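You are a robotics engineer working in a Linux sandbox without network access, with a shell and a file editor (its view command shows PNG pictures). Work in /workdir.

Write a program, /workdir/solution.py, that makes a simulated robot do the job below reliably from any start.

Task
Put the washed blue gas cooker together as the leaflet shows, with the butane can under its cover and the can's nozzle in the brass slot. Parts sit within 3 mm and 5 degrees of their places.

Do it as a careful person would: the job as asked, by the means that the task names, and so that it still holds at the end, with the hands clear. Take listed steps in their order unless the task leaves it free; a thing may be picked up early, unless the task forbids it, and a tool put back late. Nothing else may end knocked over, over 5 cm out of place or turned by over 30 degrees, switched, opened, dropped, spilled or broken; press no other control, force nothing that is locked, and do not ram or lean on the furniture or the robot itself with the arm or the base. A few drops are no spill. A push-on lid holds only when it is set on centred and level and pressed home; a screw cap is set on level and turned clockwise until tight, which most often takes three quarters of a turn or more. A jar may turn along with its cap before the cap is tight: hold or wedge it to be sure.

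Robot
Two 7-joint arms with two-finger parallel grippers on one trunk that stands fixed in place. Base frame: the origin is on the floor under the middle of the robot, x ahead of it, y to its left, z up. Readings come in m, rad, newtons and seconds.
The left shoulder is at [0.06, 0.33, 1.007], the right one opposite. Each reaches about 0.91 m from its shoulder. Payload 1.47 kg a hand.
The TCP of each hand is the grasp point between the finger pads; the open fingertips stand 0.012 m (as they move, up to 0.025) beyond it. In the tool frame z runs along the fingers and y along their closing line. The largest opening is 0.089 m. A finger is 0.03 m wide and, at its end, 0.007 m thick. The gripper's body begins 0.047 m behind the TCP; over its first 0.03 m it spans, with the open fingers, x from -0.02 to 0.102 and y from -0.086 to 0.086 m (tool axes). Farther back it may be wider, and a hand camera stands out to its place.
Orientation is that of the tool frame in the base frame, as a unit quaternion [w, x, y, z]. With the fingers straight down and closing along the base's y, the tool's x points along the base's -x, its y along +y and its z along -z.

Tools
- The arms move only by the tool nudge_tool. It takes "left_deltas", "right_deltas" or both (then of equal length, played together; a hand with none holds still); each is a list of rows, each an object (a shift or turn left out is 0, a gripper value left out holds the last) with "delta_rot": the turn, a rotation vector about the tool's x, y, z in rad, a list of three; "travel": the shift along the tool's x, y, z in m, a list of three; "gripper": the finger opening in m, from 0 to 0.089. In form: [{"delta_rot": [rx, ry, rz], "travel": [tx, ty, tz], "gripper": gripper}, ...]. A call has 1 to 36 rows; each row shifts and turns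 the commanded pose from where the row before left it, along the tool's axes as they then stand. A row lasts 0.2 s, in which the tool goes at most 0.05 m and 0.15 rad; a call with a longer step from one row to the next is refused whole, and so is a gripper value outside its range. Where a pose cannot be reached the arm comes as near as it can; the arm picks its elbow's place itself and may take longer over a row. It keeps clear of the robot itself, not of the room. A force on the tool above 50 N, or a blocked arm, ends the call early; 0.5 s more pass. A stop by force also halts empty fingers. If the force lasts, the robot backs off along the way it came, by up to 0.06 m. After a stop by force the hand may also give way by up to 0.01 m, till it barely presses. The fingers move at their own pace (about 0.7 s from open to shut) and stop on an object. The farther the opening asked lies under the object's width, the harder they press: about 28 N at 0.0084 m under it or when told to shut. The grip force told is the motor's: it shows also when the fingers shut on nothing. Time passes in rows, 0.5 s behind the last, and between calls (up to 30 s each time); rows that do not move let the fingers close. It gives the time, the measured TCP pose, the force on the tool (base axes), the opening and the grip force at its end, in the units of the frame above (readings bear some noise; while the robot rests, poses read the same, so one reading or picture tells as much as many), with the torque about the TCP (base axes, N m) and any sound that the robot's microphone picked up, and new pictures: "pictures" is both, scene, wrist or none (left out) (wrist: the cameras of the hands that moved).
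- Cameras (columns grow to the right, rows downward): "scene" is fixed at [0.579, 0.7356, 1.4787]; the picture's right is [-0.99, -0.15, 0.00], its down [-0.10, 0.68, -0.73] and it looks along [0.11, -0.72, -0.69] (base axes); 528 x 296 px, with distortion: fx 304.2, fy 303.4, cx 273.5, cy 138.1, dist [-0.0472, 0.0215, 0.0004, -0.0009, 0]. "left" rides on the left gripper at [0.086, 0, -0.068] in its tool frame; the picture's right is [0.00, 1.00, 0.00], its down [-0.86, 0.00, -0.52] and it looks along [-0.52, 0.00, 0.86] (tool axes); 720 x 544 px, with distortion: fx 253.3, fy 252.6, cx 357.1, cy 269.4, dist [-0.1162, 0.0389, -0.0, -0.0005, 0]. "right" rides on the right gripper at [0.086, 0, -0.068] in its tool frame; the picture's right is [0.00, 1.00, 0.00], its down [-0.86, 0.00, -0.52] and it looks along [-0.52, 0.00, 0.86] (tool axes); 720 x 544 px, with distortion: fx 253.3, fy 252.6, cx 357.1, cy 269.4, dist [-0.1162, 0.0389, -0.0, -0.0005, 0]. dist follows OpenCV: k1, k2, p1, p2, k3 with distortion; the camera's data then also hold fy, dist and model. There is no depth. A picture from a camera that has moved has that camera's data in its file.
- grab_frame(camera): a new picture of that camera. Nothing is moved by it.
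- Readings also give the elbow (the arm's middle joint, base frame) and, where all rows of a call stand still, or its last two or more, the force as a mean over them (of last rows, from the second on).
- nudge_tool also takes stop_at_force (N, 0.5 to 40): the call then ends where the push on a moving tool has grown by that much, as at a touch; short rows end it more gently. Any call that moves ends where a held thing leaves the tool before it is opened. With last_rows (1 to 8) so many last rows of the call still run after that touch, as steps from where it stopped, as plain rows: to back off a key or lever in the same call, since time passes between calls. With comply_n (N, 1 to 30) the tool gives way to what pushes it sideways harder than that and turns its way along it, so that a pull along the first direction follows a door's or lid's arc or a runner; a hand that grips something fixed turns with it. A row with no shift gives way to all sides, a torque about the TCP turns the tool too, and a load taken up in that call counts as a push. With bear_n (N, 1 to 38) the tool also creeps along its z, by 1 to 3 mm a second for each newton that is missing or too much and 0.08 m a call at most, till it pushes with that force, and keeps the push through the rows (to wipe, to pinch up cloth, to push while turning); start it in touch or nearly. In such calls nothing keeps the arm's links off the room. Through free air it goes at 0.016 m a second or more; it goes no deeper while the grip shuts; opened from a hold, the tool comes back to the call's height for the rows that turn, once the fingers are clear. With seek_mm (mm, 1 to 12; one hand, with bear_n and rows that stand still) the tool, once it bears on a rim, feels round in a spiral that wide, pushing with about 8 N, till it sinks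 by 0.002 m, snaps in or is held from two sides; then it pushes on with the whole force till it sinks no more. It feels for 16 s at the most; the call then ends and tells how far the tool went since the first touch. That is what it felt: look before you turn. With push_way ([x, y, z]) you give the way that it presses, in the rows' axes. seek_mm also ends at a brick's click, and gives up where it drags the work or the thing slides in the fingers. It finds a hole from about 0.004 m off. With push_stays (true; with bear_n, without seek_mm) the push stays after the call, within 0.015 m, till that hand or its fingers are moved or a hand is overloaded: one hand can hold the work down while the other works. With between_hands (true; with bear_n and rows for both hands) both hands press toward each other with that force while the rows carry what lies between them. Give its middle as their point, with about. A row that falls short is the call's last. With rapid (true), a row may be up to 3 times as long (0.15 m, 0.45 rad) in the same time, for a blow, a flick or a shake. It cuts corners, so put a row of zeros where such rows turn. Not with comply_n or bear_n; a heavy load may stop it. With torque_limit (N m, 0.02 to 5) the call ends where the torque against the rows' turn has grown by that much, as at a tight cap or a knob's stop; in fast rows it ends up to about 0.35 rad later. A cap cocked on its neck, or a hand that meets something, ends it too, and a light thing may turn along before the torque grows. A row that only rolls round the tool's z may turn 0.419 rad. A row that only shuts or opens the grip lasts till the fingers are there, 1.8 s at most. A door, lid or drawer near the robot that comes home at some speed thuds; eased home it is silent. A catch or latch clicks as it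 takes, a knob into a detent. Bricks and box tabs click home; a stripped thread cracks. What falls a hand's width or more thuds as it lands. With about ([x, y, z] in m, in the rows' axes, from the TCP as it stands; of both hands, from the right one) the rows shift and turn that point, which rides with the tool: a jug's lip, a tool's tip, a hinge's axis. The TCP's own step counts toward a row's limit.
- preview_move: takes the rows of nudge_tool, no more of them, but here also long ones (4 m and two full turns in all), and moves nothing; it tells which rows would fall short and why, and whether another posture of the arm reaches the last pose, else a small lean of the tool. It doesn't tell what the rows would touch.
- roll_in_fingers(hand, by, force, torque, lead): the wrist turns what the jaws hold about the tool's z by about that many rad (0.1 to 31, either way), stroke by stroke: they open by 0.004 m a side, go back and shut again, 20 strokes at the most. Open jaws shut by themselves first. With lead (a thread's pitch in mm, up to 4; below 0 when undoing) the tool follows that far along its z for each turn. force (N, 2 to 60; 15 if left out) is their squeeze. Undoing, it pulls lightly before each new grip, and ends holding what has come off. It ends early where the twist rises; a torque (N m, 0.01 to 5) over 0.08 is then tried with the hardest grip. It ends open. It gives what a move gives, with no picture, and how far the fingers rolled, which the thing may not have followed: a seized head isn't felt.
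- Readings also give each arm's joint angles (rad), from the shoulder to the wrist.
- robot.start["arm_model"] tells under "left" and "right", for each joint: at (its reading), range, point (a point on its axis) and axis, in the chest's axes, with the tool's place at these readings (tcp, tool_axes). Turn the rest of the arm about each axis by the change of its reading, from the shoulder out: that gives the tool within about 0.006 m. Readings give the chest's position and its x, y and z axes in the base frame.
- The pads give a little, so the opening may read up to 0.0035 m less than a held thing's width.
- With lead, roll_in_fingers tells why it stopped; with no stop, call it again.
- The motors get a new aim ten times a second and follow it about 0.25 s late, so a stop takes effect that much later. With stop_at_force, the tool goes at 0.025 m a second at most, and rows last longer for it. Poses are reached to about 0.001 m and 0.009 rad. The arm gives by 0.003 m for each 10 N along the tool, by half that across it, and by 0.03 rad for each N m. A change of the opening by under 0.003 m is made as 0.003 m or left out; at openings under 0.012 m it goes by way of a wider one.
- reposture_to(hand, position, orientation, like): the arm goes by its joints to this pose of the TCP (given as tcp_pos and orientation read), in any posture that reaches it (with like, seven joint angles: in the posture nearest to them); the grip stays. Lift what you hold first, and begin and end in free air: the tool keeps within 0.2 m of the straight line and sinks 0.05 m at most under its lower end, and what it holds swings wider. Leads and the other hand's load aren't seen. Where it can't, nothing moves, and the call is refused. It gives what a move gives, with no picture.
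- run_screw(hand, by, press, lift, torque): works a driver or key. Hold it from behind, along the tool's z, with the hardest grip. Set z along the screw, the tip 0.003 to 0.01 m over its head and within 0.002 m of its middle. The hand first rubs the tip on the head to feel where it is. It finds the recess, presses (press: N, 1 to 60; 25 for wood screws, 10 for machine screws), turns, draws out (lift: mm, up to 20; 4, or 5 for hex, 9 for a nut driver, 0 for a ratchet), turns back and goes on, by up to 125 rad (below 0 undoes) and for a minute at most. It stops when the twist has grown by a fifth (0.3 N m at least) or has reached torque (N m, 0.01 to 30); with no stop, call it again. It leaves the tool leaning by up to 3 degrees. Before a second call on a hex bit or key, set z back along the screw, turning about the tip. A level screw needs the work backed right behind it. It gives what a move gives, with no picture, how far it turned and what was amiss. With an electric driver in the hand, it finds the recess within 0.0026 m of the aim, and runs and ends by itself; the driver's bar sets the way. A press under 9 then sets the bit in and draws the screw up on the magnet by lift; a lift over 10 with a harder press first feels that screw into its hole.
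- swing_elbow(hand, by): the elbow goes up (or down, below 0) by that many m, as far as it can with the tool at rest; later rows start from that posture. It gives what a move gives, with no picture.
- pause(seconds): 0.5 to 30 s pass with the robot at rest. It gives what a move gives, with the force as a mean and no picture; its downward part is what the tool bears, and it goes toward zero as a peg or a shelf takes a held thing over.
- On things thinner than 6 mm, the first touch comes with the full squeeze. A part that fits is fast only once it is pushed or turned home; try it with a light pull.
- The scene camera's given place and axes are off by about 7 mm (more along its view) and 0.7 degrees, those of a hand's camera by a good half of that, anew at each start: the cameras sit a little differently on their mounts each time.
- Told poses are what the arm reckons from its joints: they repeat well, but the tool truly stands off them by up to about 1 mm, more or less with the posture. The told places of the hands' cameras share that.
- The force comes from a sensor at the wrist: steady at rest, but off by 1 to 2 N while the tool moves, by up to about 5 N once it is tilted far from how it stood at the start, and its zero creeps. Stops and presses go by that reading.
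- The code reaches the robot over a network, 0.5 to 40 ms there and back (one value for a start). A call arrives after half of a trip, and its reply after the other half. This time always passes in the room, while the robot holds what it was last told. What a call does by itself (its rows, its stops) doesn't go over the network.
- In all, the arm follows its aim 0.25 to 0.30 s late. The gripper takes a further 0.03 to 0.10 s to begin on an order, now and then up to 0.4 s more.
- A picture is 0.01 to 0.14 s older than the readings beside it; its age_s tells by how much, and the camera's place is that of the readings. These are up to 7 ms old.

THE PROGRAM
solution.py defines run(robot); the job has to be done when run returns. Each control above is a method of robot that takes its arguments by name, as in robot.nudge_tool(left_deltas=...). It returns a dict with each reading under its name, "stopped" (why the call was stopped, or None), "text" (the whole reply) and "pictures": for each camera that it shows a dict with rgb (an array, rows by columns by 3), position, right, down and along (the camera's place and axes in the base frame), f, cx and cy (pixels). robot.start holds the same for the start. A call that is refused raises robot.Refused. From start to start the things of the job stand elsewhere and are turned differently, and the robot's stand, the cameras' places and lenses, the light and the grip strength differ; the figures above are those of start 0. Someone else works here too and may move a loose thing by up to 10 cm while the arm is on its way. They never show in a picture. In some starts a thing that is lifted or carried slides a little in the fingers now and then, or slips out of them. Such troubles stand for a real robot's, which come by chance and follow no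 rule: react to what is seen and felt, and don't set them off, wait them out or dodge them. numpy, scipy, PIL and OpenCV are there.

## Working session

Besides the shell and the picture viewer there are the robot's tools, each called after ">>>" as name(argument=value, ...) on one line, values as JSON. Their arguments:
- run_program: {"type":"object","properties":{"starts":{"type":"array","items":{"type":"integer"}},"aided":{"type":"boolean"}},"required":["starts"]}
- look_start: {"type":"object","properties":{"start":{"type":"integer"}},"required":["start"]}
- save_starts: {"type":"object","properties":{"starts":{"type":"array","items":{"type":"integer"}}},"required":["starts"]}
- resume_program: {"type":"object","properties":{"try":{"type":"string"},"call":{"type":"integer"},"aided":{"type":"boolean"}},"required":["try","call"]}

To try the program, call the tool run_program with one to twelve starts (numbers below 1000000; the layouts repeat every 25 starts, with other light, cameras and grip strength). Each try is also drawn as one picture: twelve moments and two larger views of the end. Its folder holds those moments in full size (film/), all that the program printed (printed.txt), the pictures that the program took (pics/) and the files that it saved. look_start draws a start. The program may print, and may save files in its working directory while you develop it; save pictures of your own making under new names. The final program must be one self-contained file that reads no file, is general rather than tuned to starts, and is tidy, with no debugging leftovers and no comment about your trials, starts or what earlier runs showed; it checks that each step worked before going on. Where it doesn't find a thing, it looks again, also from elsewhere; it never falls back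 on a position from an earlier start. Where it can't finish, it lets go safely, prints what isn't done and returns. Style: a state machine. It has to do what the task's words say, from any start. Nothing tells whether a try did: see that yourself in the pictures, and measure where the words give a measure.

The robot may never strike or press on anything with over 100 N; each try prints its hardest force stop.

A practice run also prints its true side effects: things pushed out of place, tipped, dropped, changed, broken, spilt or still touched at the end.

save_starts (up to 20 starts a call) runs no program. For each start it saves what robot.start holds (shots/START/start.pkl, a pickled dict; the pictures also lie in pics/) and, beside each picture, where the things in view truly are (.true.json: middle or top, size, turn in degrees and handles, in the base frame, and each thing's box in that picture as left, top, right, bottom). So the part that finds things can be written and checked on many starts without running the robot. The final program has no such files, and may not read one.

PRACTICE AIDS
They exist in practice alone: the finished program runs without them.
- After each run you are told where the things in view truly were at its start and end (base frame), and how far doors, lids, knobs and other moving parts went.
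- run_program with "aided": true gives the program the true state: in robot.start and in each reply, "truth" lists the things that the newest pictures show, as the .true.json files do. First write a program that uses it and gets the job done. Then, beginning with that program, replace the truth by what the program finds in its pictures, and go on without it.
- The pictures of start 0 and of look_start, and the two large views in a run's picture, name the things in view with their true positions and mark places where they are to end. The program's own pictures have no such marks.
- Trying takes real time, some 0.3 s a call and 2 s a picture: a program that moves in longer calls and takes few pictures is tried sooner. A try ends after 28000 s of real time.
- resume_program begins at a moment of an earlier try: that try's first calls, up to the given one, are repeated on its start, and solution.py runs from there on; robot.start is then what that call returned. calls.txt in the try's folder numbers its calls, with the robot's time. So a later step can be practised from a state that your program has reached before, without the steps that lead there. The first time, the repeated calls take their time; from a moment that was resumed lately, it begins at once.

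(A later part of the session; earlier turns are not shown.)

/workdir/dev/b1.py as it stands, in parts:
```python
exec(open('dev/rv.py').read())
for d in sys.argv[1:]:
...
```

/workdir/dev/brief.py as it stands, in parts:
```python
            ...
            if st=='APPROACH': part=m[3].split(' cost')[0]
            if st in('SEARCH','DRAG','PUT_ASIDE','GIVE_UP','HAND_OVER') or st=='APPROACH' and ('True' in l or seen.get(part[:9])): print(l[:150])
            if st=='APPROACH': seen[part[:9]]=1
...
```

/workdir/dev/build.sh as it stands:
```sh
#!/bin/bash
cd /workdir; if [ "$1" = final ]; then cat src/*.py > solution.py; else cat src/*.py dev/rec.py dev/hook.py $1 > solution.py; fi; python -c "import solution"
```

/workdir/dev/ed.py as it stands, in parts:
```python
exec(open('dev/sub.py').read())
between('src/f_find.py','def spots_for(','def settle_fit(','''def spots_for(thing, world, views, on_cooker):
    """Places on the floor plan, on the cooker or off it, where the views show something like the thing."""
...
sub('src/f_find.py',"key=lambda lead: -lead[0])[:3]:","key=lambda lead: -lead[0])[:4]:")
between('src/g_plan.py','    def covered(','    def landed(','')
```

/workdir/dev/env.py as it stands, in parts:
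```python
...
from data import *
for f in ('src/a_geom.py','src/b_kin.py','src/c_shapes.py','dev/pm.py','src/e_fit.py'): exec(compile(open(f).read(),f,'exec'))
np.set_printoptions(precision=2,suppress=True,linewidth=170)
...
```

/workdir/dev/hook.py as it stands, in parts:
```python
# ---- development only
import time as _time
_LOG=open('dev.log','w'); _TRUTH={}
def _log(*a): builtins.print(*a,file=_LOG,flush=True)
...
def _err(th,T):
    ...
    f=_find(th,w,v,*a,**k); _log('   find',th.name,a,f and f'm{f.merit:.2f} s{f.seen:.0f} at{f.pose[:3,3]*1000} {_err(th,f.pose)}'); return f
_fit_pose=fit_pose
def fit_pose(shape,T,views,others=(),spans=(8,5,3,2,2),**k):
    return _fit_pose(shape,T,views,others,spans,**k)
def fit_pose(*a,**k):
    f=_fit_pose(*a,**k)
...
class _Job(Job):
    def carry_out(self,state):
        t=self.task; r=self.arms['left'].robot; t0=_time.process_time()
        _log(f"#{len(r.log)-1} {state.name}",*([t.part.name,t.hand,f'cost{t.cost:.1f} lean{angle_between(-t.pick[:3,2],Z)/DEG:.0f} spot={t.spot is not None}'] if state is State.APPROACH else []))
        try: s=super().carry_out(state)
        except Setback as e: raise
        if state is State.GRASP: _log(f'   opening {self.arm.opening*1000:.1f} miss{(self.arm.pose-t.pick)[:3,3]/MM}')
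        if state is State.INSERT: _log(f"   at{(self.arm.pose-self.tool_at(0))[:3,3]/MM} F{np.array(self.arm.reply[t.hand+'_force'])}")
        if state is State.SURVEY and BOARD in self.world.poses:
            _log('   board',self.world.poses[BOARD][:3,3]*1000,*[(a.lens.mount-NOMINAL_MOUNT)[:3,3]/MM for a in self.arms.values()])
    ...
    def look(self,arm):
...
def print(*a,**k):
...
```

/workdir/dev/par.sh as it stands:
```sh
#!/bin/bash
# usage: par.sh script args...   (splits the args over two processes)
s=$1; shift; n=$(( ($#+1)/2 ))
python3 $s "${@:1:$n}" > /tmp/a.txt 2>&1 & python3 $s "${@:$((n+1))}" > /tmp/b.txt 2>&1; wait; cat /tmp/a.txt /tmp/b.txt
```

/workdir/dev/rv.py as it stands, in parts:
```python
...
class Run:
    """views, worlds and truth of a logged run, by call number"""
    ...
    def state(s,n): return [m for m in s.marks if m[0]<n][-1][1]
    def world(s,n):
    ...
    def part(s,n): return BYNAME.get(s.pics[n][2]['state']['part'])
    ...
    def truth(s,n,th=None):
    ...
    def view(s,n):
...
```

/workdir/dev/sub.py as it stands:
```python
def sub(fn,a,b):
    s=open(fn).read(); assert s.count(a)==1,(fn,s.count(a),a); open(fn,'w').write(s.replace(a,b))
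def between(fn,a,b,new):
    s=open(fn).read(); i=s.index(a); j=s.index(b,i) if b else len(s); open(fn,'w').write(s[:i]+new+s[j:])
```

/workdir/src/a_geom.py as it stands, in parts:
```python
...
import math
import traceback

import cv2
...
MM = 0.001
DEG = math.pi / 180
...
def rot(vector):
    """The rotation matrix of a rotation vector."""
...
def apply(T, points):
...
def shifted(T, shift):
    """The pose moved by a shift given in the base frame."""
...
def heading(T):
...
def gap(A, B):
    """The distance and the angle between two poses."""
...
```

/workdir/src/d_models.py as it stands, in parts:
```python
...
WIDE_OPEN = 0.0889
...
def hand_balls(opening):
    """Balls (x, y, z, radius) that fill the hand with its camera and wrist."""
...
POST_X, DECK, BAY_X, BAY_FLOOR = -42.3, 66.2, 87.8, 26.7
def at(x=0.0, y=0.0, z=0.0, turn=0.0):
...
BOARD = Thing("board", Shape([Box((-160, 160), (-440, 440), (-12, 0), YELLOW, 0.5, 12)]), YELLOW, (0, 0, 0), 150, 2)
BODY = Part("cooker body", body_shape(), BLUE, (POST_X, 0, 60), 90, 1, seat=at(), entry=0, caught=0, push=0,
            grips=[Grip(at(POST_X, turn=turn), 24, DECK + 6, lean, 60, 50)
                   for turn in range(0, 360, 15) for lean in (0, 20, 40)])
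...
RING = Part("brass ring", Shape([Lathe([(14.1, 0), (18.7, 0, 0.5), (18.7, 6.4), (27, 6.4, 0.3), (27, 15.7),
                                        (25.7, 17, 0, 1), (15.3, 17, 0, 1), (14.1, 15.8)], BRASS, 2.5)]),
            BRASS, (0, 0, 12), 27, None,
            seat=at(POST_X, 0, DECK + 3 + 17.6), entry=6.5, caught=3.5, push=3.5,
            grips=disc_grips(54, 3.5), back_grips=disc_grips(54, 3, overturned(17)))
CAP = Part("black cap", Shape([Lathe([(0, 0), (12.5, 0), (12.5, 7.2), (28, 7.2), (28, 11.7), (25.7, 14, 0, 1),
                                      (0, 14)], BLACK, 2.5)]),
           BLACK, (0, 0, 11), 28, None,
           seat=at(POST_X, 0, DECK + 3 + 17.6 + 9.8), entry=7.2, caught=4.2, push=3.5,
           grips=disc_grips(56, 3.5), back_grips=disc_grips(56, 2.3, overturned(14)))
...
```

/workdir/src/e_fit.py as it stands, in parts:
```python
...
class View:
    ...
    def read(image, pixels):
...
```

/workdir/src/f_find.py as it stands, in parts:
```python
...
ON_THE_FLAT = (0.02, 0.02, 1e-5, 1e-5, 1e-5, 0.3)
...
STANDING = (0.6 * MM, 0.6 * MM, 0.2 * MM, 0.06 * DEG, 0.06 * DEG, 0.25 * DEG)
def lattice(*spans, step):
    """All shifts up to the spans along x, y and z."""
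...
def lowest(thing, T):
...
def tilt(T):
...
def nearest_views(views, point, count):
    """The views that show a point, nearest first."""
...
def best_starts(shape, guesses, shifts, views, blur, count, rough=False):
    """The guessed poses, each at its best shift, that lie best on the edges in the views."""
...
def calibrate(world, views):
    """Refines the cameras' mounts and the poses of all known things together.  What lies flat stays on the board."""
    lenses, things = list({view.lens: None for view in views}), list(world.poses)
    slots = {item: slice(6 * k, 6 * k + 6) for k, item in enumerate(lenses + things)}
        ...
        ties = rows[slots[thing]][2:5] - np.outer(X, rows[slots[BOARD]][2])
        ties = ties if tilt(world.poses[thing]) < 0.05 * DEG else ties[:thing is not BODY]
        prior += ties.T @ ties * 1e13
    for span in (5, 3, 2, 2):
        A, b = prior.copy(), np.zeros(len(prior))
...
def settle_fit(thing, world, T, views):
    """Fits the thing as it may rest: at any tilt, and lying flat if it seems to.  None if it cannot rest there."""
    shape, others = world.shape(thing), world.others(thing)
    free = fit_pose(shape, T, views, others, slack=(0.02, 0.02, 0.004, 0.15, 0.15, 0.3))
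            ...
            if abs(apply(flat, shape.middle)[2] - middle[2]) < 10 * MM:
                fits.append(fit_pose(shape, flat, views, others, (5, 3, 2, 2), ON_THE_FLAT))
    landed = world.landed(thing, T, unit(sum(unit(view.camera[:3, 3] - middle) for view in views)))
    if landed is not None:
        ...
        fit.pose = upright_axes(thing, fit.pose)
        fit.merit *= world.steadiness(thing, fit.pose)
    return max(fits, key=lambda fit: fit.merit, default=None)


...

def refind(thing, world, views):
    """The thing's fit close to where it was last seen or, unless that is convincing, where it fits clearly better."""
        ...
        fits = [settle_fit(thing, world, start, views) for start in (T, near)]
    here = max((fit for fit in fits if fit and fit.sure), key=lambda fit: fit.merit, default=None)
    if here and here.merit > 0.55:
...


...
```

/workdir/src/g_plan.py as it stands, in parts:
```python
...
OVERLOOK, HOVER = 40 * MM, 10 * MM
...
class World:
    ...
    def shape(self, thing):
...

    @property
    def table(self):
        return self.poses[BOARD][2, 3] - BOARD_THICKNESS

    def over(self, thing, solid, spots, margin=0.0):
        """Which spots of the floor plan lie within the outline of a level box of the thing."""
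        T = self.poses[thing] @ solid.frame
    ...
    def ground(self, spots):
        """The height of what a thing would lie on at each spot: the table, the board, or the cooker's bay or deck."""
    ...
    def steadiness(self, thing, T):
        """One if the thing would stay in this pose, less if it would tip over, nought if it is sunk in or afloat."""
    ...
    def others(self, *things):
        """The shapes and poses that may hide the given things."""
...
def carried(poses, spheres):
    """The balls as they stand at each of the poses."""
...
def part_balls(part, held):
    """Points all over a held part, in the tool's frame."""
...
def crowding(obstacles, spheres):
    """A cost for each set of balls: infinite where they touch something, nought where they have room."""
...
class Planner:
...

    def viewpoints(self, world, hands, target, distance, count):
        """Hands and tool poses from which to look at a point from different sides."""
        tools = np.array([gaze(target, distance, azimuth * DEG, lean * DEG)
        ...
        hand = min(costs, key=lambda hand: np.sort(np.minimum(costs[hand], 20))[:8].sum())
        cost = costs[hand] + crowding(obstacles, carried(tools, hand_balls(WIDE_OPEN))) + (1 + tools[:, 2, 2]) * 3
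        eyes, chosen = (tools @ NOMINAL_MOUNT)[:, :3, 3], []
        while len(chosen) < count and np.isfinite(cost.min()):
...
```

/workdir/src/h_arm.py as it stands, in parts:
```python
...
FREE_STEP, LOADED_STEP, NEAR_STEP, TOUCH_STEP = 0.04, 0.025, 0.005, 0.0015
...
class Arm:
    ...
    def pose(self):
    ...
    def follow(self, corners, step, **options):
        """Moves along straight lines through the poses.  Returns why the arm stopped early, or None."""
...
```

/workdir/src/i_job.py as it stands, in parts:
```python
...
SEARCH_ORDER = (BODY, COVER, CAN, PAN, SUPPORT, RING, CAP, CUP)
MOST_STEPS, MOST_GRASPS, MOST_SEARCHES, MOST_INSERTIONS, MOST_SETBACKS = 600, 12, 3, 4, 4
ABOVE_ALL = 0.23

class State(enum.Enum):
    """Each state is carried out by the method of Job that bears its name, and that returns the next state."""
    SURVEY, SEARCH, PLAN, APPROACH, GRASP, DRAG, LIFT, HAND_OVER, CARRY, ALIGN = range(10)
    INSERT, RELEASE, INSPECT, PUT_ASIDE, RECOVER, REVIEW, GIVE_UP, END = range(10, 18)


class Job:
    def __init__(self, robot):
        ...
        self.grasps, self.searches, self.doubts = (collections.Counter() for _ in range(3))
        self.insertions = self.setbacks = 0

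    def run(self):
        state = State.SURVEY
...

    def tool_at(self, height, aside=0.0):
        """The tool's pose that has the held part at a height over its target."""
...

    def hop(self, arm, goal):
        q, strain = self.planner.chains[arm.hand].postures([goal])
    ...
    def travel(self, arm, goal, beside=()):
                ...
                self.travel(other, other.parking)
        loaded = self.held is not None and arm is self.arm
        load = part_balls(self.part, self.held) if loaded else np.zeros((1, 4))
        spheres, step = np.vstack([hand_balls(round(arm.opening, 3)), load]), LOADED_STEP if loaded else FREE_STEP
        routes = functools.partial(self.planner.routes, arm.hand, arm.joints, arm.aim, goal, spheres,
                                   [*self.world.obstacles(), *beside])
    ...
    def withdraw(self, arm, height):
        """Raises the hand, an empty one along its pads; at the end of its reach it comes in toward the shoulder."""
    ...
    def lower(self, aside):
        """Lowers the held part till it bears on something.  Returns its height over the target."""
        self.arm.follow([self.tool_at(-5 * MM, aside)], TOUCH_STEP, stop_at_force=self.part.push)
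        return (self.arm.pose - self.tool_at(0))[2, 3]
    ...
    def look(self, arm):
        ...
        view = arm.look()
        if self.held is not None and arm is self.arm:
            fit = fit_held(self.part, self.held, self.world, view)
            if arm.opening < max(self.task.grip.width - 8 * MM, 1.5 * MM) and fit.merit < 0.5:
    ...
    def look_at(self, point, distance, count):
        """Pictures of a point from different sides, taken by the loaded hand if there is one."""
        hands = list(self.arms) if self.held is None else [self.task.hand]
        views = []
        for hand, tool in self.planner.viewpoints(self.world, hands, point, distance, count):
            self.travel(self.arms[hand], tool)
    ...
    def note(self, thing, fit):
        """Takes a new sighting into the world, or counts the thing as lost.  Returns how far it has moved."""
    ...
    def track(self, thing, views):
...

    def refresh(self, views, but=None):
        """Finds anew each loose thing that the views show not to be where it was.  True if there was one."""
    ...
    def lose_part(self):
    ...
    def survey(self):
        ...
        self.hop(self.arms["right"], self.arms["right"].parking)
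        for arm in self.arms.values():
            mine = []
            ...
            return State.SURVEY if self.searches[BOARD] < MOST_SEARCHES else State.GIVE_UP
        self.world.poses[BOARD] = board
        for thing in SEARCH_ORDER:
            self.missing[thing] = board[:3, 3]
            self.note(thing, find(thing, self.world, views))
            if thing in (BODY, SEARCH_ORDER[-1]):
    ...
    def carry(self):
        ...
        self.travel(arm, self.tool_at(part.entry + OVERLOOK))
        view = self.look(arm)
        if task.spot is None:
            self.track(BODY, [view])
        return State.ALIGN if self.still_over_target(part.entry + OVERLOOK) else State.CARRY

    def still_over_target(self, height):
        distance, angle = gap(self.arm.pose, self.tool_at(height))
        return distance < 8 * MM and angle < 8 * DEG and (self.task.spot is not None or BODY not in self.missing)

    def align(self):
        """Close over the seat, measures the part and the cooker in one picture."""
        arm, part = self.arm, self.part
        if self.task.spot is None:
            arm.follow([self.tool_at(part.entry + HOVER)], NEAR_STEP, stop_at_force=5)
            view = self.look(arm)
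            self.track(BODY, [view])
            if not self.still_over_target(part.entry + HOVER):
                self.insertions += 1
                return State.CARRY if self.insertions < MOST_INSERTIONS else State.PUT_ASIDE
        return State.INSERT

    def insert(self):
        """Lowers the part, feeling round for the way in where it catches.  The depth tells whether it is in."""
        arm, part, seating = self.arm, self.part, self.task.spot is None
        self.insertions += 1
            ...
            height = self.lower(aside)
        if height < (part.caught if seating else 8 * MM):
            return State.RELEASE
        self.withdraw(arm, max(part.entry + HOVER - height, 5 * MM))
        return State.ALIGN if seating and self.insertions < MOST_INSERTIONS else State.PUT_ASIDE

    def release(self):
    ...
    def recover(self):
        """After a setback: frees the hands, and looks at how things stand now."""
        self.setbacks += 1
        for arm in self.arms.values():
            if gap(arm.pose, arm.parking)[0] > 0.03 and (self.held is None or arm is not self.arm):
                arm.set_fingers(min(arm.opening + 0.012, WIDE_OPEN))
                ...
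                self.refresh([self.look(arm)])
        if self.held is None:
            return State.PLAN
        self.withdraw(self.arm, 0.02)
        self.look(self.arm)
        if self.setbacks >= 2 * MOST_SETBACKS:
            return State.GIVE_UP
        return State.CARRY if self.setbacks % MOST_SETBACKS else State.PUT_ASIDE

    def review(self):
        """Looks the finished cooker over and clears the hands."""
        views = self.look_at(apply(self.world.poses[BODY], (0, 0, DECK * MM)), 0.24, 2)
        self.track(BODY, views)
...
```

```bash
cd /workdir; grep -n "black cap" runs/015_start45/dev.log | cut -c1-160 | head -30; grep -n "black cap" runs/015_start36/dev.log | cut -c1-160 | head -5
cat > dev/u1.py <<'E'
exec(open('dev/rv.py').read())
# upright against upside-down fits, for ring and cap in approach views and surveys
for d in sys.argv[1:]:
    R=Run(d)
    first=min(n for n in R.pics if n>15); W0=R.world(first)
    jobs=[(th,W0,[n for n in R.pics if n<16]) for th in (RING,CAP) if th in W0.poses]
    jobs+=[(R.part(n),R.world(n),[n]) for n in R.pics if n>15 and R.state(n)=='APPROACH' and R.part(n) in (RING,CAP)]
    for th,W,ns in jobs:
        t=R.truth(ns[-1],th) or R.truth(first,th)
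        if t is None or 5<t['tilt']<175: continue
        V=nearest_views([R.view(n) for n in ns],np.array(t['centre']),4); out=[]
        for Rm in (np.eye(3),rot(X*math.pi)):
            T=pose(np.array(t['centre'])-Rm@th.shape.middle,Rm)
            T=shifted(T,Z*(W.ground(T[:2,3])-lowest(th,T)))
            out.append(fit_pose(th.shape,T,V,W.others(th),(5,3,2,2),ON_THE_FLAT).merit)
        print(d[-7:],ns[-1],th.name.replace(' ','_'),t['tilt'],f'{out[0]:.2f} {out[1]:.2f} {out[0]-out[1]:.2f}',flush=True)
E
dev/par.sh dev/u1.py runs/013_* runs/015_* runs/014_start{35,38,42} > /tmp/u1.txt; sort -k7 -g /tmp/u1.txt | head -14; wc -l /tmp/u1.txt
```

```text
8:   find black cap () m0.47 s217 at[545.  436.6 749.3] err[ 2.  -7.   6.2] yaw0.0 tilt11.4/12
78:#104 APPROACH black cap left cost0.5 lean13 spot=False
79:   refind black cap m0.59 s72 moved[-2.7  7.3 -4.5] err[-0.6  0.4  1.7] yaw0.0 tilt12.7/12
81:#107 APPROACH black cap left cost0.5 lean14 spot=False
82:   find black cap () m0.44 s72 at[542.8 444.  744.7] err[0.1 0.3 1.6] yaw0.0 tilt11.3/12
83:   refind black cap m0.43 s72 moved[ 0.8  0.2 -0.2] err[0.1 0.3 1.6] yaw0.0 tilt10.0/12
95:   seating black cap einf m0.15 s50 off[1.5 0.8 0. ] err[  60.2 -161.6   96.2] yaw0.0 tilt0.1/180
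96:   find black cap (False,) m0.78 s281 at[552.2 191.6 765.8] err[ 0.2  0.6 -0.2] yaw0.0 tilt180.0/180
97:   find black cap (True,) m0.78 s281 at[552.2 191.6 765.8] err[ 0.2  0.6 -0.2] yaw0.0 tilt180.0/180
99:#137 APPROACH black cap left cost0.0 lean0 spot=False
100:   refind black cap m0.61 s93 moved[-0.2 -0.7  0. ] err[ 0.1 -0.  -0.2] yaw0.0 tilt180.0/180
113:   seating black cap einf m0.13 s86 off[ 0.1 -0.6 -0. ] err[  60.8 -161.2   96.2] yaw0.0 tilt0.1/180
114:   find black cap (False,) m0.81 s279 at[549.8 192.5 765.8] err[-0.2  0.5 -0.2] yaw0.0 tilt180.0/180
115:   find black cap (True,) m0.81 s279 at[549.8 192.5 765.8] err[-0.2  0.5 -0.2] yaw0.0 tilt180.0/180
117:#166 APPROACH black cap left cost0.0 lean0 spot=False
118:   refind black cap m0.63 s92 moved[-0.2 -0.8 -0. ] err[-0.4 -0.3 -0.2] yaw0.0 tilt180.0/180
140:   seating black cap e0.45 m0.67 s72 off[0.8 1.  0. ] err[ 1.2 -1.7 -1.5] yaw0.0 tilt0.1/0
141:The black cap is in place.
251:   seating black cap e0.96 m0.69 s140 off[-1.4 -0.8  2.2] err[-0.2  0.3  0.9] yaw0.0 tilt3.4/0
8:   find black cap () m0.58 s144 at[670.7 310.  753.7] err[-0.6 -0.7  1.5] yaw0.0 tilt12.1/0
92:#119 APPROACH black cap left cost0.5 lean1 spot=False
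93:   refind black cap m0.58 s72 moved[ 0.5 -0.1 -1.9] err[-0.5 -2.2  0. ] yaw0.0 tilt0.0/0
95:#124 APPROACH black cap left cost0.5 lean15 spot=False
96:   refind black cap m0.69 s72 moved[1.1 0.9 0.4] err[ 0.1 -1.4  0.4] yaw0.0 tilt4.0/0
start45 169 black_cap 180 0.40 0.63 -0.23
start45 140 black_cap 180 0.40 0.60 -0.20
start36 127 black_cap 0 0.53 0.60 -0.07
start37 109 black_cap 0 0.56 0.61 -0.05
start42 105 black_cap 0 0.56 0.52 0.04
start44 14 black_cap 0 0.66 0.61 0.05
start44 187 black_cap 0 0.60 0.51 0.09
start26 229 black_cap 0 0.61 0.51 0.10
start41 109 black_cap 0 0.56 0.47 0.10
start25 144 black_cap 0 0.64 0.53 0.11
start26 241 black_cap 0 0.62 0.52 0.11
start36 14 black_cap 0 0.57 0.46 0.11
start25 113 black_cap 0 0.62 0.50 0.12
start42 14 black_cap 0 0.61 0.48 0.13
71 /tmp/u1.txt
```

```bash
cd /workdir; python - <<'E'
import sys; sys.path.insert(0,'dev')
from sub import *
f='src/f_find.py'
sub(f,'''                fits.append(fit_pose(shape, flat, views, others, (5, 3, 2, 2), ON_THE_FLAT))
    landed''','''                fits.append(fit_pose(shape, flat, views, others, (5, 3, 2, 2), ON_THE_FLAT))
    landed''')
sub(f,'''        fit.merit *= world.steadiness(thing, fit.pose)
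''','''        fit.merit *= world.steadiness(thing, fit.pose) * (0.85 if tilt(fit.pose) > 150 * DEG else 1)
''')
sub(f,'''    """Fits the thing as it may rest: at any tilt, and lying flat if it seems to.  None if it cannot rest there."""''',
'''    """Fits the thing as it may rest: at any tilt, and lying flat if it seems to.  None if it cannot rest there.
    Unsteady and upside-down poses have to fit clearly better than others."""''')
between(f,'def refind(','    here = max((fit','''def fit_cooker(world, views):
    """The cooker's fit close to where it was last seen, at the height and level that it is known to stand at."""
    T, stance = world.poses[BODY], world.stance
    T = pose([*T[:2, 3], stance[2, 3]], rot(Z * (heading(T) - heading(stance))) @ stance[:3, :3])
    return fit_pose(world.cooker, T, views, world.others(BODY), (5, 3, 2, 2), STANDING)


def refind(thing, world, views):
    """The thing's fit close to where it was last seen or, unless that is convincing, where it fits clearly better."""
    T = world.poses[thing]
    if thing is BODY:
        fits = [fit_cooker(world, views)]
    else:
        near = best_starts(thing.shape, [T], lattice(10 * MM, 10 * MM, 0, step=2 * MM), views, 2, 1)[0][1]
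        fits = [settle_fit(thing, world, start, views) for start in (T, near)]
''')
sub(f,'''        ties = ties if tilt(world.poses[thing]) < 0.05 * DEG else ties[:thing is not BODY]
        prior += ties.T @ ties * 1e13
''','''        if tilt(world.poses[thing]) < 0.05 * DEG:
            prior += ties.T @ ties * 1e13
        elif thing is not BODY:
            prior += np.outer(ties[0], ties[0]) * 1e13
''')
sub(f,'''    """Refines the cameras' mounts and the poses of all known things together.  What lies flat stays on the board."""''',
'''    """Refines the cameras' mounts and the poses of all known things together.
    The parts keep their height over the board, and what lies flat stays flat."""''')

g='src/g_plan.py'
sub(g,'''    def viewpoints(self, world, hands, target, distance, count):
        """Hands and tool poses from which to look at a point from different sides."""''','''    def viewpoints(self, world, hands, load, target, distance, count):
        """Hands and tool poses from which to look at a point from different sides."""''')
sub(g,'''        cost = costs[hand] + crowding(obstacles, carried(tools, hand_balls(WIDE_OPEN))) + (1 + tools[:, 2, 2]) * 3
''','''        spheres = carried(tools, np.vstack([hand_balls(WIDE_OPEN), load]))
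        cost = costs[hand] + crowding(obstacles, spheres) + (1 + tools[:, 2, 2]) * 3
''')

j='src/i_job.py'
sub(j,'''    SURVEY, SEARCH, PLAN, APPROACH, GRASP, DRAG, LIFT, HAND_OVER, CARRY, ALIGN = range(10)
    INSERT, RELEASE, INSPECT, PUT_ASIDE, RECOVER, REVIEW, GIVE_UP, END = range(10, 18)
''','''    SURVEY, SEARCH, PLAN, APPROACH, GRASP, DRAG, LIFT, HAND_OVER, CARRY, LOCATE = range(10)
    ALIGN, INSERT, RELEASE, INSPECT, PUT_ASIDE, RECOVER, REVIEW, GIVE_UP, END = range(10, 19)
''')
sub(j,'''        self.insertions = self.setbacks = 0

    def run(self):''','''        self.insertions = self.locatings = self.setbacks = 0

    def run(self):''')
sub(j,'''                self.insertions = self.setbacks = 0
''','''                self.insertions = self.locatings = self.setbacks = 0
''')
sub(j,'''    def tool_at(self, height''','''    def load(self, arm):
        """Points all over what the arm holds, in its tool's frame."""
        return part_balls(self.part, self.held) if self.holds(arm) else np.zeros((1, 4))

    def holds(self, arm):
        return self.held is not None and arm is self.arm

    def tool_at(self, height''')
sub(j,'''        loaded = self.held is not None and arm is self.arm
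        load = part_balls(self.part, self.held) if loaded else np.zeros((1, 4))
        spheres, step = np.vstack([hand_balls(round(arm.opening, 3)), load]), LOADED_STEP if loaded else FREE_STEP
''','''        load, step = self.load(arm), LOADED_STEP if self.holds(arm) else FREE_STEP
        spheres = np.vstack([hand_balls(round(arm.opening, 3)), load])
''')
sub(j,'''        if self.held is not None and arm is self.arm:
            fit = fit_held''','''        if self.holds(arm):
            fit = fit_held''')
sub(j,'''        views = []
        for hand, tool in self.planner.viewpoints(self.world, hands, point, distance, count):''','''        views, load = [], self.load(self.arms[hands[0]])
        for hand, tool in self.planner.viewpoints(self.world, hands, load, point, distance, count):''')
sub(j,'''(self.held is None or arm is not self.arm):''','''not self.holds(arm):''')
sub(j,'''        """Lowers the held part till it bears on something.  Returns its height over the target."""
        self.arm.follow([self.tool_at(-5 * MM, aside)]''','''        """Lowers the held part till it bears on something.  Returns its height over the target."""
        self.arm.follow([self.tool_at(-9 * MM, aside)]''')
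sub(j,'''    def refresh(self, views, but=None):''','''    def cooker_in_doubt(self, view):
        """Measures the cooker in a picture of the loaded hand.  True if it may not be where it was."""
        fit = fit_cooker(self.world, [view])
        if fit.score > 0.45 and gap(fit.pose, self.world.poses[BODY])[0] < 3.5 * MM:
            self.note(BODY, fit)
            return False
        return self.locatings < MOST_LOCATINGS

    def refresh(self, views, but=None):''')
between(j,'''        view = self.look(arm)
        if task.spot is None:
            self.track(BODY, [view])''','''    def insert(self):''','''        view = self.look(arm)
        if task.spot is None and self.cooker_in_doubt(view):
            return State.LOCATE
        return State.ALIGN if self.still_over_target(part.entry + OVERLOOK) else State.CARRY

    def locate(self):
        """Finds the cooker anew from farther off, where the held part hides less of it."""
        self.locatings += 1
        self.track(BODY, self.look_at(self.deck, 0.25, 2))
        return State.CARRY

    def align(self):
        """Close over the seat, measures the part and the cooker in one picture."""
        arm, part = self.arm, self.part
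        if self.task.spot is None:
            arm.follow([self.tool_at(part.entry + HOVER)], NEAR_STEP, stop_at_force=5)
            if self.cooker_in_doubt(self.look(arm)):
                return State.LOCATE
            if not self.still_over_target(part.entry + HOVER):
                self.insertions += 1
                return State.CARRY if self.insertions < MOST_INSERTIONS else State.PUT_ASIDE
        return State.INSERT

''')
sub(j,'''    def hop(self, arm, goal):''','''    def still_over_target(self, height):
        distance, angle = gap(self.arm.pose, self.tool_at(height))
        return distance < 8 * MM and angle < 8 * DEG

    def hop(self, arm, goal):''')
sub(j,'''    @property
    def target(self):''','''    @property
    def deck(self):
        return apply(self.world.poses[BODY], Z * DECK * MM)

    @property
    def target(self):''')
sub(j,'''self.look_at(apply(self.world.poses[BODY], (0, 0, DECK * MM)), 0.24, 2)''','''self.look_at(self.deck, 0.24, 2)''')
sub(j,'''        if height < (part.caught if seating else 8 * MM):
            return State.RELEASE
        self.withdraw(arm, max(part.entry + HOVER - height, 5 * MM))
        return State.ALIGN if seating and self.insertions < MOST_INSERTIONS else State.PUT_ASIDE
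''','''        if -8 * MM < height < part.caught if seating else height < 8 * MM:
            return State.RELEASE
        self.withdraw(arm, max(part.entry + HOVER - height, 5 * MM))
        if not seating or self.insertions >= MOST_INSERTIONS:
            return State.PUT_ASIDE
        return State.LOCATE if self.insertions % 2 else State.ALIGN
''')
sub(j,'''MOST_STEPS, MOST_GRASPS, MOST_SEARCHES, MOST_INSERTIONS, MOST_SETBACKS = 600, 12, 3, 4, 4
''','''MOST_STEPS, MOST_GRASPS, MOST_SEARCHES = 600, 12, 3
MOST_INSERTIONS, MOST_LOCATINGS, MOST_SETBACKS = 4, 4, 4    # in one hold of a part
''')
sub('src/a_geom.py','import traceback\n','')
sub('dev/hook.py','import time as _time\n','import time as _time, traceback\n')
sub('dev/hook.py','_fit_pose=fit_pose\ndef fit_pose(shape,T,views,others=(),spans=(8,5,3,2,2),**k):\n    return _fit_pose(shape,T,views,others,spans,**k)\n','''_fit_pose=fit_pose; _fit_cooker=fit_cooker
def fit_cooker(w,v):
    f=_fit_cooker(w,v); _log('   cooker',f'sc{f.score:.2f} s{f.seen:.0f} moved{(f.pose-w.poses[BODY])[:3,3]/MM} {_err(BODY,f.pose)}'); return f
''')
sub('dev/brief.py',"'SEARCH','DRAG',","'SEARCH','LOCATE','DRAG',")
E
dev/build.sh; grep -n "traceback" src/*
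```

```text
(no output)
```

```bash
cd /workdir; python - <<'E'
import sys; sys.path.insert(0,'dev')
from sub import *
j='src/i_job.py'
between(j,'    def run(self):','    def carry_out(','''    def run(self):
        state, steps = State.SURVEY, 0
        while state is not State.END:
            steps += 1
            if steps > MOST_STEPS or self.setbacks > 2 * MOST_SETBACKS:
                state = State.GIVE_UP
            try:
                state = self.carry_out(state)
            except Exception as setback:    # whatever went wrong, the hands have to be freed and the scene looked at
                print(f"Setback in {state.name}: {setback}.")
                self.setbacks += 1
                if isinstance(setback, Slip):
                    self.lose_part()
                state = State.END if state is State.GIVE_UP else State.RECOVER

''')
sub(j,'''        self.setbacks += 1
        for arm in self.arms.values():''','''        for arm in self.arms.values():''')
sub(j,'''        if self.held is None:
            return State.PLAN
        self.withdraw(self.arm, 0.02)
        self.look(self.arm)
        if self.setbacks >= 2 * MOST_SETBACKS:
            return State.GIVE_UP
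''','''        if self.held is None:
            return State.PLAN if BOARD in self.world.poses else State.SURVEY
        self.withdraw(self.arm, 0.02)
        self.look(self.arm)
''')
sub(j,'''        self.world.poses[BOARD] = board
        for thing in SEARCH_ORDER:
            self.missing[thing] = board[:3, 3]
''','''        self.world.poses[BOARD], self.missing = board, dict.fromkeys(SEARCH_ORDER, board[:3, 3])
        for thing in SEARCH_ORDER:
''')
sub('dev/hook.py','''        except Setback as e: raise
''','''        except Setback as e: raise
        except Exception: _log(traceback.format_exc()); print('CRASH'); raise
''')
E
dev/build.sh; dev/par.sh dev/f1.py runs/010_start{25..36} runs/014_start{35..42} runs/015_start{43,44,45} > /tmp/f1.txt 2>&1; cut -c1-260 /tmp/f1.txt
```

```text
start25 29s     body 0.48 0.7mm | pan 0.77 0.9mm | cup 0.69 0.8mm t35/35 | ring 0.76 1.2mm | cap 0.75 0.6mm | support 0.82 0.9mm | can 0.82 0.9mm | cover 0.76 0.9mm | board  2.4mm
start26 34s     body 0.56 1.4mm | pan 0.77 1.6mm | cup 0.72 0.9mm t60/59 | ring 0.77 0.9mm | cap 0.62 1.4mm t12/11 | support 0.83 0.6mm | can 0.62 0.4mm | cover 0.62 0.4mm | board  1.1mm
start27 29s     body 0.56 1.0mm t2/2 | pan 0.72 1.0mm t1/0 | cup 0.81 0.3mm | ring 0.77 0.8mm | cap 0.87 0.3mm | support 0.75 0.8mm | can 0.80 0.5mm | cover 0.71 0.7mm | board  1.4mm
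start28 28s     body 0.66 0.8mm | pan 0.67 0.9mm | cup 0.73 0.9mm | ring 0.86 1.4mm | cap 0.75 1.9mm t28/29 | support 0.65 1.3mm | can 0.76 1.2mm | cover 0.63 1.1mm | board  1.5mm
start29 28s     body 0.65 0.9mm | pan 0.70 1.5mm | cup 0.70 2.0mm | ring 0.71 1.9mm | cap 0.61 1.9mm | support 0.79 0.9mm | can 0.82 0.6mm | cover 0.65 0.4mm | board  0.6mm
start30 28s     body 0.74 0.3mm | pan 0.69 0.6mm | cup 0.75 0.6mm | ring 0.68 0.8mm | cap 0.77 0.9mm | support 0.77 0.2mm | can 0.75 0.7mm | cover 0.63 0.7mm | board  0.9mm
start31 28s     body 0.70 1.8mm | pan 0.75 2.3mm | cup 0.73 1.5mm | ring 0.83 1.6mm | cap 0.80 1.9mm | support 0.81 1.3mm | can 0.76 0.8mm | cover 0.79 2.1mm | board  1.1mm
start32 29s     body 0.69 0.4mm | pan 0.73 0.6mm | cup 0.68 1.0mm t60/59 | ring 0.86 1.3mm | cap 0.82 1.0mm | support 0.72 0.6mm | can 0.80 0.2mm | cover 0.74 0.1mm | board  1.4mm
start33 27s     body 0.53 1.1mm | pan 0.68 1.0mm | cup 0.72 0.8mm | ring 0.73 1.3mm | cap 0.76 1.7mm | support 0.79 1.3mm | can 0.79 0.9mm | cover 0.63 0.9mm | board  0.8mm
start34 27s     body 0.73 1.2mm | pan 0.69 1.7mm | cup 0.72 1.0mm | ring 0.59 1.3mm t25/24 | cap 0.77 1.7mm | support 0.84 1.4mm | can 0.82 1.6mm | cover 0.60 2.0mm | board  0.9mm
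start35 27s     body 0.61 0.4mm | pan 0.71 1.7mm | cup 0.69 1.6mm t34/34 | ring 0.84 1.2mm | cap 0.79 1.8mm | support 0.78 0.5mm | can 0.75 0.8mm | cover 0.67 0.8mm | board  0.7mm
start36 31s     body 0.75 0.6mm | pan 0.64 2.3mm | cup 0.51 1.8mm | ring 0.77 2.7mm t3/0 | cap 0.70 2.5mm | support 0.75 0.6mm | can 0.78 1.2mm | cover 0.64 0.7mm | board  2.6mm
start35 29s     body 0.62 0.4mm | pan 0.72 1.5mm | cup 0.70 1.6mm t34/34 | ring 0.84 1.1mm | cap 0.78 1.6mm | support 0.78 0.7mm | can 0.75 0.8mm | cover 0.67 0.8mm | board  0.7mm
start36 30s     body 0.72 0.6mm | pan 0.64 2.4mm | cup 0.47 2.0mm | ring 0.76 2.6mm t3/0 | cap 0.69 2.4mm | support 0.75 0.6mm | can 0.78 1.2mm | cover 0.63 0.7mm | board  2.6mm
start37 33s     body 0.64 0.5mm | pan 0.70 0.4mm | cup 0.60 1.1mm t32/28 | ring 0.73 0.6mm | cap 0.74 0.4mm | support 0.77 0.7mm | can 0.69 1.2mm | cover 0.60 0.8mm | board  1.7mm
start38 27s     body 0.73 0.7mm | pan 0.73 1.0mm | cup 0.79 1.1mm | ring 0.82 1.4mm | cap 0.83 1.5mm | support 0.83 0.9mm | can 0.83 0.7mm | cover 0.74 1.2mm | board  0.7mm
start39 29s     body 0.67 0.1mm | pan 0.79 1.0mm | cup 0.59 !!7.8mm t64/59 | ring 0.86 1.5mm | cap 0.75 1.9mm t31/32 | support 0.90 0.3mm | can 0.81 0.5mm | cover 0.76 0.6mm | board  1.8mm
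start40 29s     body 0.76 1.5mm t2/2 | pan 0.69 2.3mm | cup 0.83 2.5mm | ring 0.86 2.4mm | cap 0.79 2.3mm | support 0.83 0.3mm | can 0.74 1.8mm | cover 0.68 0.6mm | board  2.5mm
start41 30s     body 0.58 1.2mm | pan 0.80 1.5mm | cup 0.78 1.5mm | ring 0.87 1.5mm | cap 0.61 2.2mm | support 0.66 1.0mm | can 0.72 1.5mm | cover 0.68 1.5mm | board  !!3.9mm
start42 30s     body 0.65 1.1mm | pan 0.74 1.0mm | cup 0.64 0.8mm | ring 0.81 1.9mm | cap 0.56 !!4.2mm t21/0 | support 0.81 1.3mm | can 0.80 0.7mm | cover 0.66 1.0mm | board  2.3mm
start43 28s     body 0.60 0.3mm | pan 0.77 0.6mm | cup 0.78 0.6mm | ring 0.79 1.1mm | cap 0.81 1.0mm | support 0.82 0.7mm | can 0.76 0.7mm | cover 0.65 0.7mm | board  1.1mm
start44 27s     body 0.52 1.5mm | pan 0.69 1.4mm | cup 0.76 1.6mm | ring 0.79 1.9mm | cap 0.79 2.0mm | support 0.85 1.1mm | can 0.72 0.7mm | cover 0.71 1.3mm | board  1.5mm
start45 27s     body 0.69 0.5mm | pan 0.74 0.3mm | cup 0.81 0.3mm | ring 0.82 0.3mm | cap 0.49 !!6.4mm t13/12 | support 0.80 0.8mm | can 0.81 0.7mm | cover 0.79 1.1mm | board  2.4mm
```

>>> run_program(starts=[46,47,48,49,52,53,55,56], aided=true)

```text
start 46: the program ran to its end; ended at 456 s after 258 calls; force stops 0; side effects: none; picture: runs/016_start46/film.png
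truly, at the start (base frame, m): blue cooker body middle [0.55, -0.059, 0.793], turned -90.0 degrees; round drip pan middle [0.636, 0.176, 0.76], turned -90.0 degrees; black pan support middle [0.627, -0.294, 0.78], turned -90.0 degrees; silver burner cup middle [0.38, 0.052, 0.761], turned -115.0 degrees; brass flame ring middle [0.493, 0.393, 0.756], turned -87.0 degrees; black burner cap middle [0.507, 0.262, 0.759], turned -33.0 degrees; green butane can middle [0.413, -0.26, 0.82], turned -10.0 degrees; blue can cover middle [0.482, -0.422, 0.794], turned -7.0 degrees; yellow prep board middle [0.559, -0.059, 0.746], turned -90.0 degrees
truly, at the end (base frame, m): blue cooker body middle [0.55, -0.059, 0.793], turned -90.0 degrees; black burner cap middle [0.559, -0.016, 0.857], turned -32.0 degrees; green butane can middle [0.413, -0.26, 0.82], turned -10.0 degrees; blue can cover middle [0.482, -0.422, 0.794], turned -7.0 degrees
Not done: butane can, can cover

start 47: the program ran to its end; ended at 428 s after 280 calls; force stops 0; side effects: none; picture: runs/016_start47/film.png
truly, at the start (base frame, m): blue cooker body middle [0.602, -0.074, 0.793], turned -90.0 degrees; round drip pan middle [0.686, 0.161, 0.76], turned -90.0 degrees; black pan support middle [0.681, -0.309, 0.78], turned -90.0 degrees; silver burner cup middle [0.436, 0.129, 0.758], turned -150.0 degrees; brass flame ring middle [0.542, 0.287, 0.76], turned 11.0 degrees; black burner cap middle [0.68, 0.289, 0.759], turned 81.0 degrees; green butane can middle [0.474, -0.26, 0.82], turned -74.0 degrees; blue can cover middle [0.495, -0.453, 0.794], turned 96.0 degrees; yellow prep board middle [0.611, -0.074, 0.746], turned -90.0 degrees
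truly, at the end (base frame, m): blue cooker body middle [0.602, -0.074, 0.793], turned -90.0 degrees; round drip pan middle [0.612, -0.032, 0.826], turned -109.0 degrees; black pan support middle [0.612, -0.031, 0.849], turned -90.0 degrees; silver burner cup middle [0.611, -0.033, 0.833], turned -149.0 degrees; brass flame ring middle [0.612, -0.032, 0.847], turned 13.0 degrees; black burner cap middle [0.612, -0.032, 0.857], turned 78.0 degrees; green butane can middle [0.474, -0.26, 0.82], turned -74.0 degrees; blue can cover middle [0.495, -0.453, 0.794], turned 96.0 degrees; yellow prep board middle [0.611, -0.074, 0.746], turned -90.0 degrees
Not done: butane can, can cover

start 48: the program ran to its end; ended at 609 s after 344 calls; force stops 0; side effects: none; picture: runs/016_start48/film.png
truly, at the start (base frame, m): blue cooker body middle [0.601, -0.11, 0.793], turned -90.0 degrees; round drip pan middle [0.685, 0.125, 0.76], turned -90.0 degrees; black pan support middle [0.68, -0.345, 0.78], turned -90.0 degrees; silver burner cup middle [0.472, 0.068, 0.764], turned 15.0 degrees; brass flame ring middle [0.493, 0.168, 0.76], turned -173.0 degrees; black burner cap middle [0.513, 0.304, 0.759], turned -1.0 degrees; green butane can middle [0.515, -0.355, 0.82], turned 179.0 degrees; blue can cover middle [0.516, -0.501, 0.794], turned 66.0 degrees
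truly, at the end (base frame, m): blue cooker body middle [0.601, -0.11, 0.793], turned -90.0 degrees; round drip pan middle [0.61, -0.068, 0.826], turned -85.0 degrees; black pan support middle [0.611, -0.066, 0.849], turned 0.0 degrees; silver burner cup middle [0.61, -0.068, 0.833], turned 10.0 degrees; brass flame ring middle [0.611, -0.068, 0.847], turned -169.0 degrees; black burner cap middle [0.611, -0.069, 0.857], turned 78.0 degrees; green butane can middle [0.606, -0.199, 0.81], turned 90.0 degrees; blue can cover middle [0.609, -0.197, 0.82], turned 90.0 degrees
The cooker is put together.

start 49: the program ran to its end; ended at 438 s after 235 calls; force stops 0; side effects: none; picture: runs/016_start49/film.png
truly, at the start (base frame, m): blue cooker body middle [0.651, -0.06, 0.793], turned -90.0 degrees; round drip pan middle [0.735, 0.175, 0.76], turned -90.0 degrees; black pan support middle [0.73, -0.295, 0.78], turned -90.0 degrees; silver burner cup middle [0.501, 0.193, 0.764], turned 140.0 degrees; brass flame ring middle [0.532, 0.356, 0.76], turned 82.0 degrees; black burner cap middle [0.637, 0.34, 0.759], turned 23.0 degrees; green butane can middle [0.562, -0.279, 0.82], turned -49.0 degrees; blue can cover middle [0.531, -0.437, 0.794], turned 8.0 degrees
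truly, at the end (base frame, m): blue cooker body middle [0.651, -0.06, 0.793], turned -90.0 degrees; round drip pan middle [0.661, -0.018, 0.826], turned -96.0 degrees; black pan support middle [0.66, -0.017, 0.849], turned -90.0 degrees; silver burner cup middle [0.66, -0.018, 0.833], turned 168.0 degrees; brass flame ring middle [0.661, -0.018, 0.847], turned 172.0 degrees; black burner cap middle [0.661, -0.017, 0.857], turned 114.0 degrees; green butane can middle [0.655, -0.148, 0.81], turned 90.0 degrees; blue can cover middle [0.659, -0.147, 0.82], turned 90.0 degrees
The cooker is put together.

start 52: the program ran to its end; ended at 458 s after 254 calls; force stops 0; side effects: none; picture: runs/016_start52/film.png
truly, at the start (base frame, m): blue cooker body middle [0.552, -0.058, 0.793], turned -6.0 degrees; round drip pan middle [0.662, 0.179, 0.76], turned -77.0 degrees; black pan support middle [0.68, -0.295, 0.78], turned -90.0 degrees; silver burner cup middle [0.451, 0.155, 0.764], turned -57.0 degrees; brass flame ring middle [0.603, 0.335, 0.76], turned -176.0 degrees; black burner cap middle [0.513, 0.245, 0.759], turned -57.0 degrees; green butane can middle [0.507, -0.305, 0.82], turned 13.0 degrees; blue can cover middle [0.603, -0.465, 0.794], turned 3.0 degrees; yellow prep board middle [0.61, -0.06, 0.746], turned -90.0 degrees
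truly, at the end (base frame, m): blue cooker body middle [0.553, -0.057, 0.793], turned -6.0 degrees; round drip pan middle [0.512, -0.044, 0.826], turned -6.0 degrees; black pan support middle [0.512, -0.044, 0.849], turned -96.0 degrees; silver burner cup middle [0.512, -0.044, 0.833], turned -63.0 degrees; brass flame ring middle [0.512, -0.044, 0.847], turned -176.0 degrees; black burner cap middle [0.512, -0.044, 0.857], turned -51.0 degrees; green butane can middle [0.641, -0.063, 0.81], turned 174.0 degrees; blue can cover middle [0.642, -0.057, 0.82], turned -6.0 degrees
The cooker is put together.

start 53: the program ran to its end; ended at 347 s after 212 calls; force stops 0; side effects: none; picture: runs/016_start53/film.png
truly, at the start (base frame, m): blue cooker body middle [0.593, -0.021, 0.793], turned -91.0 degrees; round drip pan middle [0.68, 0.213, 0.76], turned -91.0 degrees; black pan support middle [0.67, -0.257, 0.78], turned -91.0 degrees; silver burner cup middle [0.449, 0.167, 0.764], turned 79.0 degrees; brass flame ring middle [0.533, 0.317, 0.76], turned 89.0 degrees; black burner cap middle [0.524, 0.431, 0.754], turned -127.0 degrees; green butane can middle [0.452, -0.246, 0.82], turned 77.0 degrees; blue can cover middle [0.578, -0.391, 0.794], turned -91.0 degrees; yellow prep board middle [0.602, -0.021, 0.746], turned -91.0 degrees
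truly, at the end (base frame, m): blue cooker body middle [0.593, -0.021, 0.793], turned -91.0 degrees; round drip pan middle [0.603, 0.021, 0.826], turned -91.0 degrees; black pan support middle [0.603, 0.021, 0.849], turned 179.0 degrees; silver burner cup middle [0.603, 0.021, 0.833], turned 72.0 degrees; brass flame ring middle [0.604, 0.021, 0.847], turned 94.0 degrees; black burner cap middle [0.603, 0.021, 0.857], turned -152.0 degrees; green butane can middle [0.452, -0.246, 0.82], turned 77.0 degrees; blue can cover middle [0.578, -0.391, 0.794], turned -91.0 degrees
Not done: butane can, can cover

start 55: the program ran to its end; ended at 567 s after 191 calls; force stops 0; side effects: none; picture: runs/016_start55/film.png
truly, at the start (base frame, m): blue cooker body middle [0.651, -0.11, 0.793], turned -90.0 degrees; round drip pan middle [0.735, 0.125, 0.76], turned -90.0 degrees; black pan support middle [0.742, -0.343, 0.78], turned 81.0 degrees; silver burner cup middle [0.503, -0.081, 0.764], turned 83.0 degrees; brass flame ring middle [0.538, 0.154, 0.76], turned -102.0 degrees; black burner cap middle [0.719, 0.27, 0.759], turned -65.0 degrees; green butane can middle [0.503, -0.165, 0.82], turned -9.0 degrees; blue can cover middle [0.567, -0.46, 0.794], turned -142.0 degrees; yellow prep board middle [0.66, -0.11, 0.746], turned -90.0 degrees
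truly, at the end (base frame, m): blue cooker body middle [0.651, -0.11, 0.793], turned -90.0 degrees; round drip pan middle [0.735, 0.125, 0.76], turned -90.0 degrees; black pan support middle [0.742, -0.343, 0.78], turned 81.0 degrees; silver burner cup middle [0.503, -0.081, 0.764], turned 83.0 degrees; brass flame ring middle [0.538, 0.154, 0.76], turned -102.0 degrees; black burner cap middle [0.719, 0.27, 0.759], turned -65.0 degrees; green butane can middle [0.503, -0.165, 0.82], turned -9.0 degrees; blue can cover middle [0.567, -0.46, 0.794], turned -142.0 degrees
Not done: drip pan, silver cup, brass ring, black cap, pan support, butane can, can cover

start 56: the program ran to its end; ended at 538 s after 283 calls; force stops 0; side effects: none; picture: runs/016_start56/film.png
truly, at the start (base frame, m): blue cooker body middle [0.675, 0.03, 0.793], turned 1.0 degrees; round drip pan middle [0.768, 0.287, 0.76], turned -91.0 degrees; black pan support middle [0.754, -0.183, 0.78], turned -91.0 degrees; silver burner cup middle [0.555, 0.247, 0.764], turned 84.0 degrees; brass flame ring middle [0.653, 0.348, 0.76], turned 75.0 degrees; black burner cap middle [0.607, 0.44, 0.759], turned -16.0 degrees; green butane can middle [0.579, -0.175, 0.82], turned 146.0 degrees; blue can cover middle [0.758, -0.352, 0.794], turned -109.0 degrees; yellow prep board middle [0.688, 0.053, 0.746], turned -91.0 degrees
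truly, at the end (base frame, m): blue cooker body middle [0.675, 0.03, 0.793], turned 1.0 degrees; round drip pan middle [0.633, 0.039, 0.826], turned -109.0 degrees; black pan support middle [0.633, 0.039, 0.849], turned -89.0 degrees; brass flame ring middle [0.633, 0.039, 0.847], turned 73.0 degrees; black burner cap middle [0.633, 0.039, 0.857], turned -9.0 degrees; blue can cover middle [0.763, 0.04, 0.82], turned -179.0 degrees
The cooker is put together.
```

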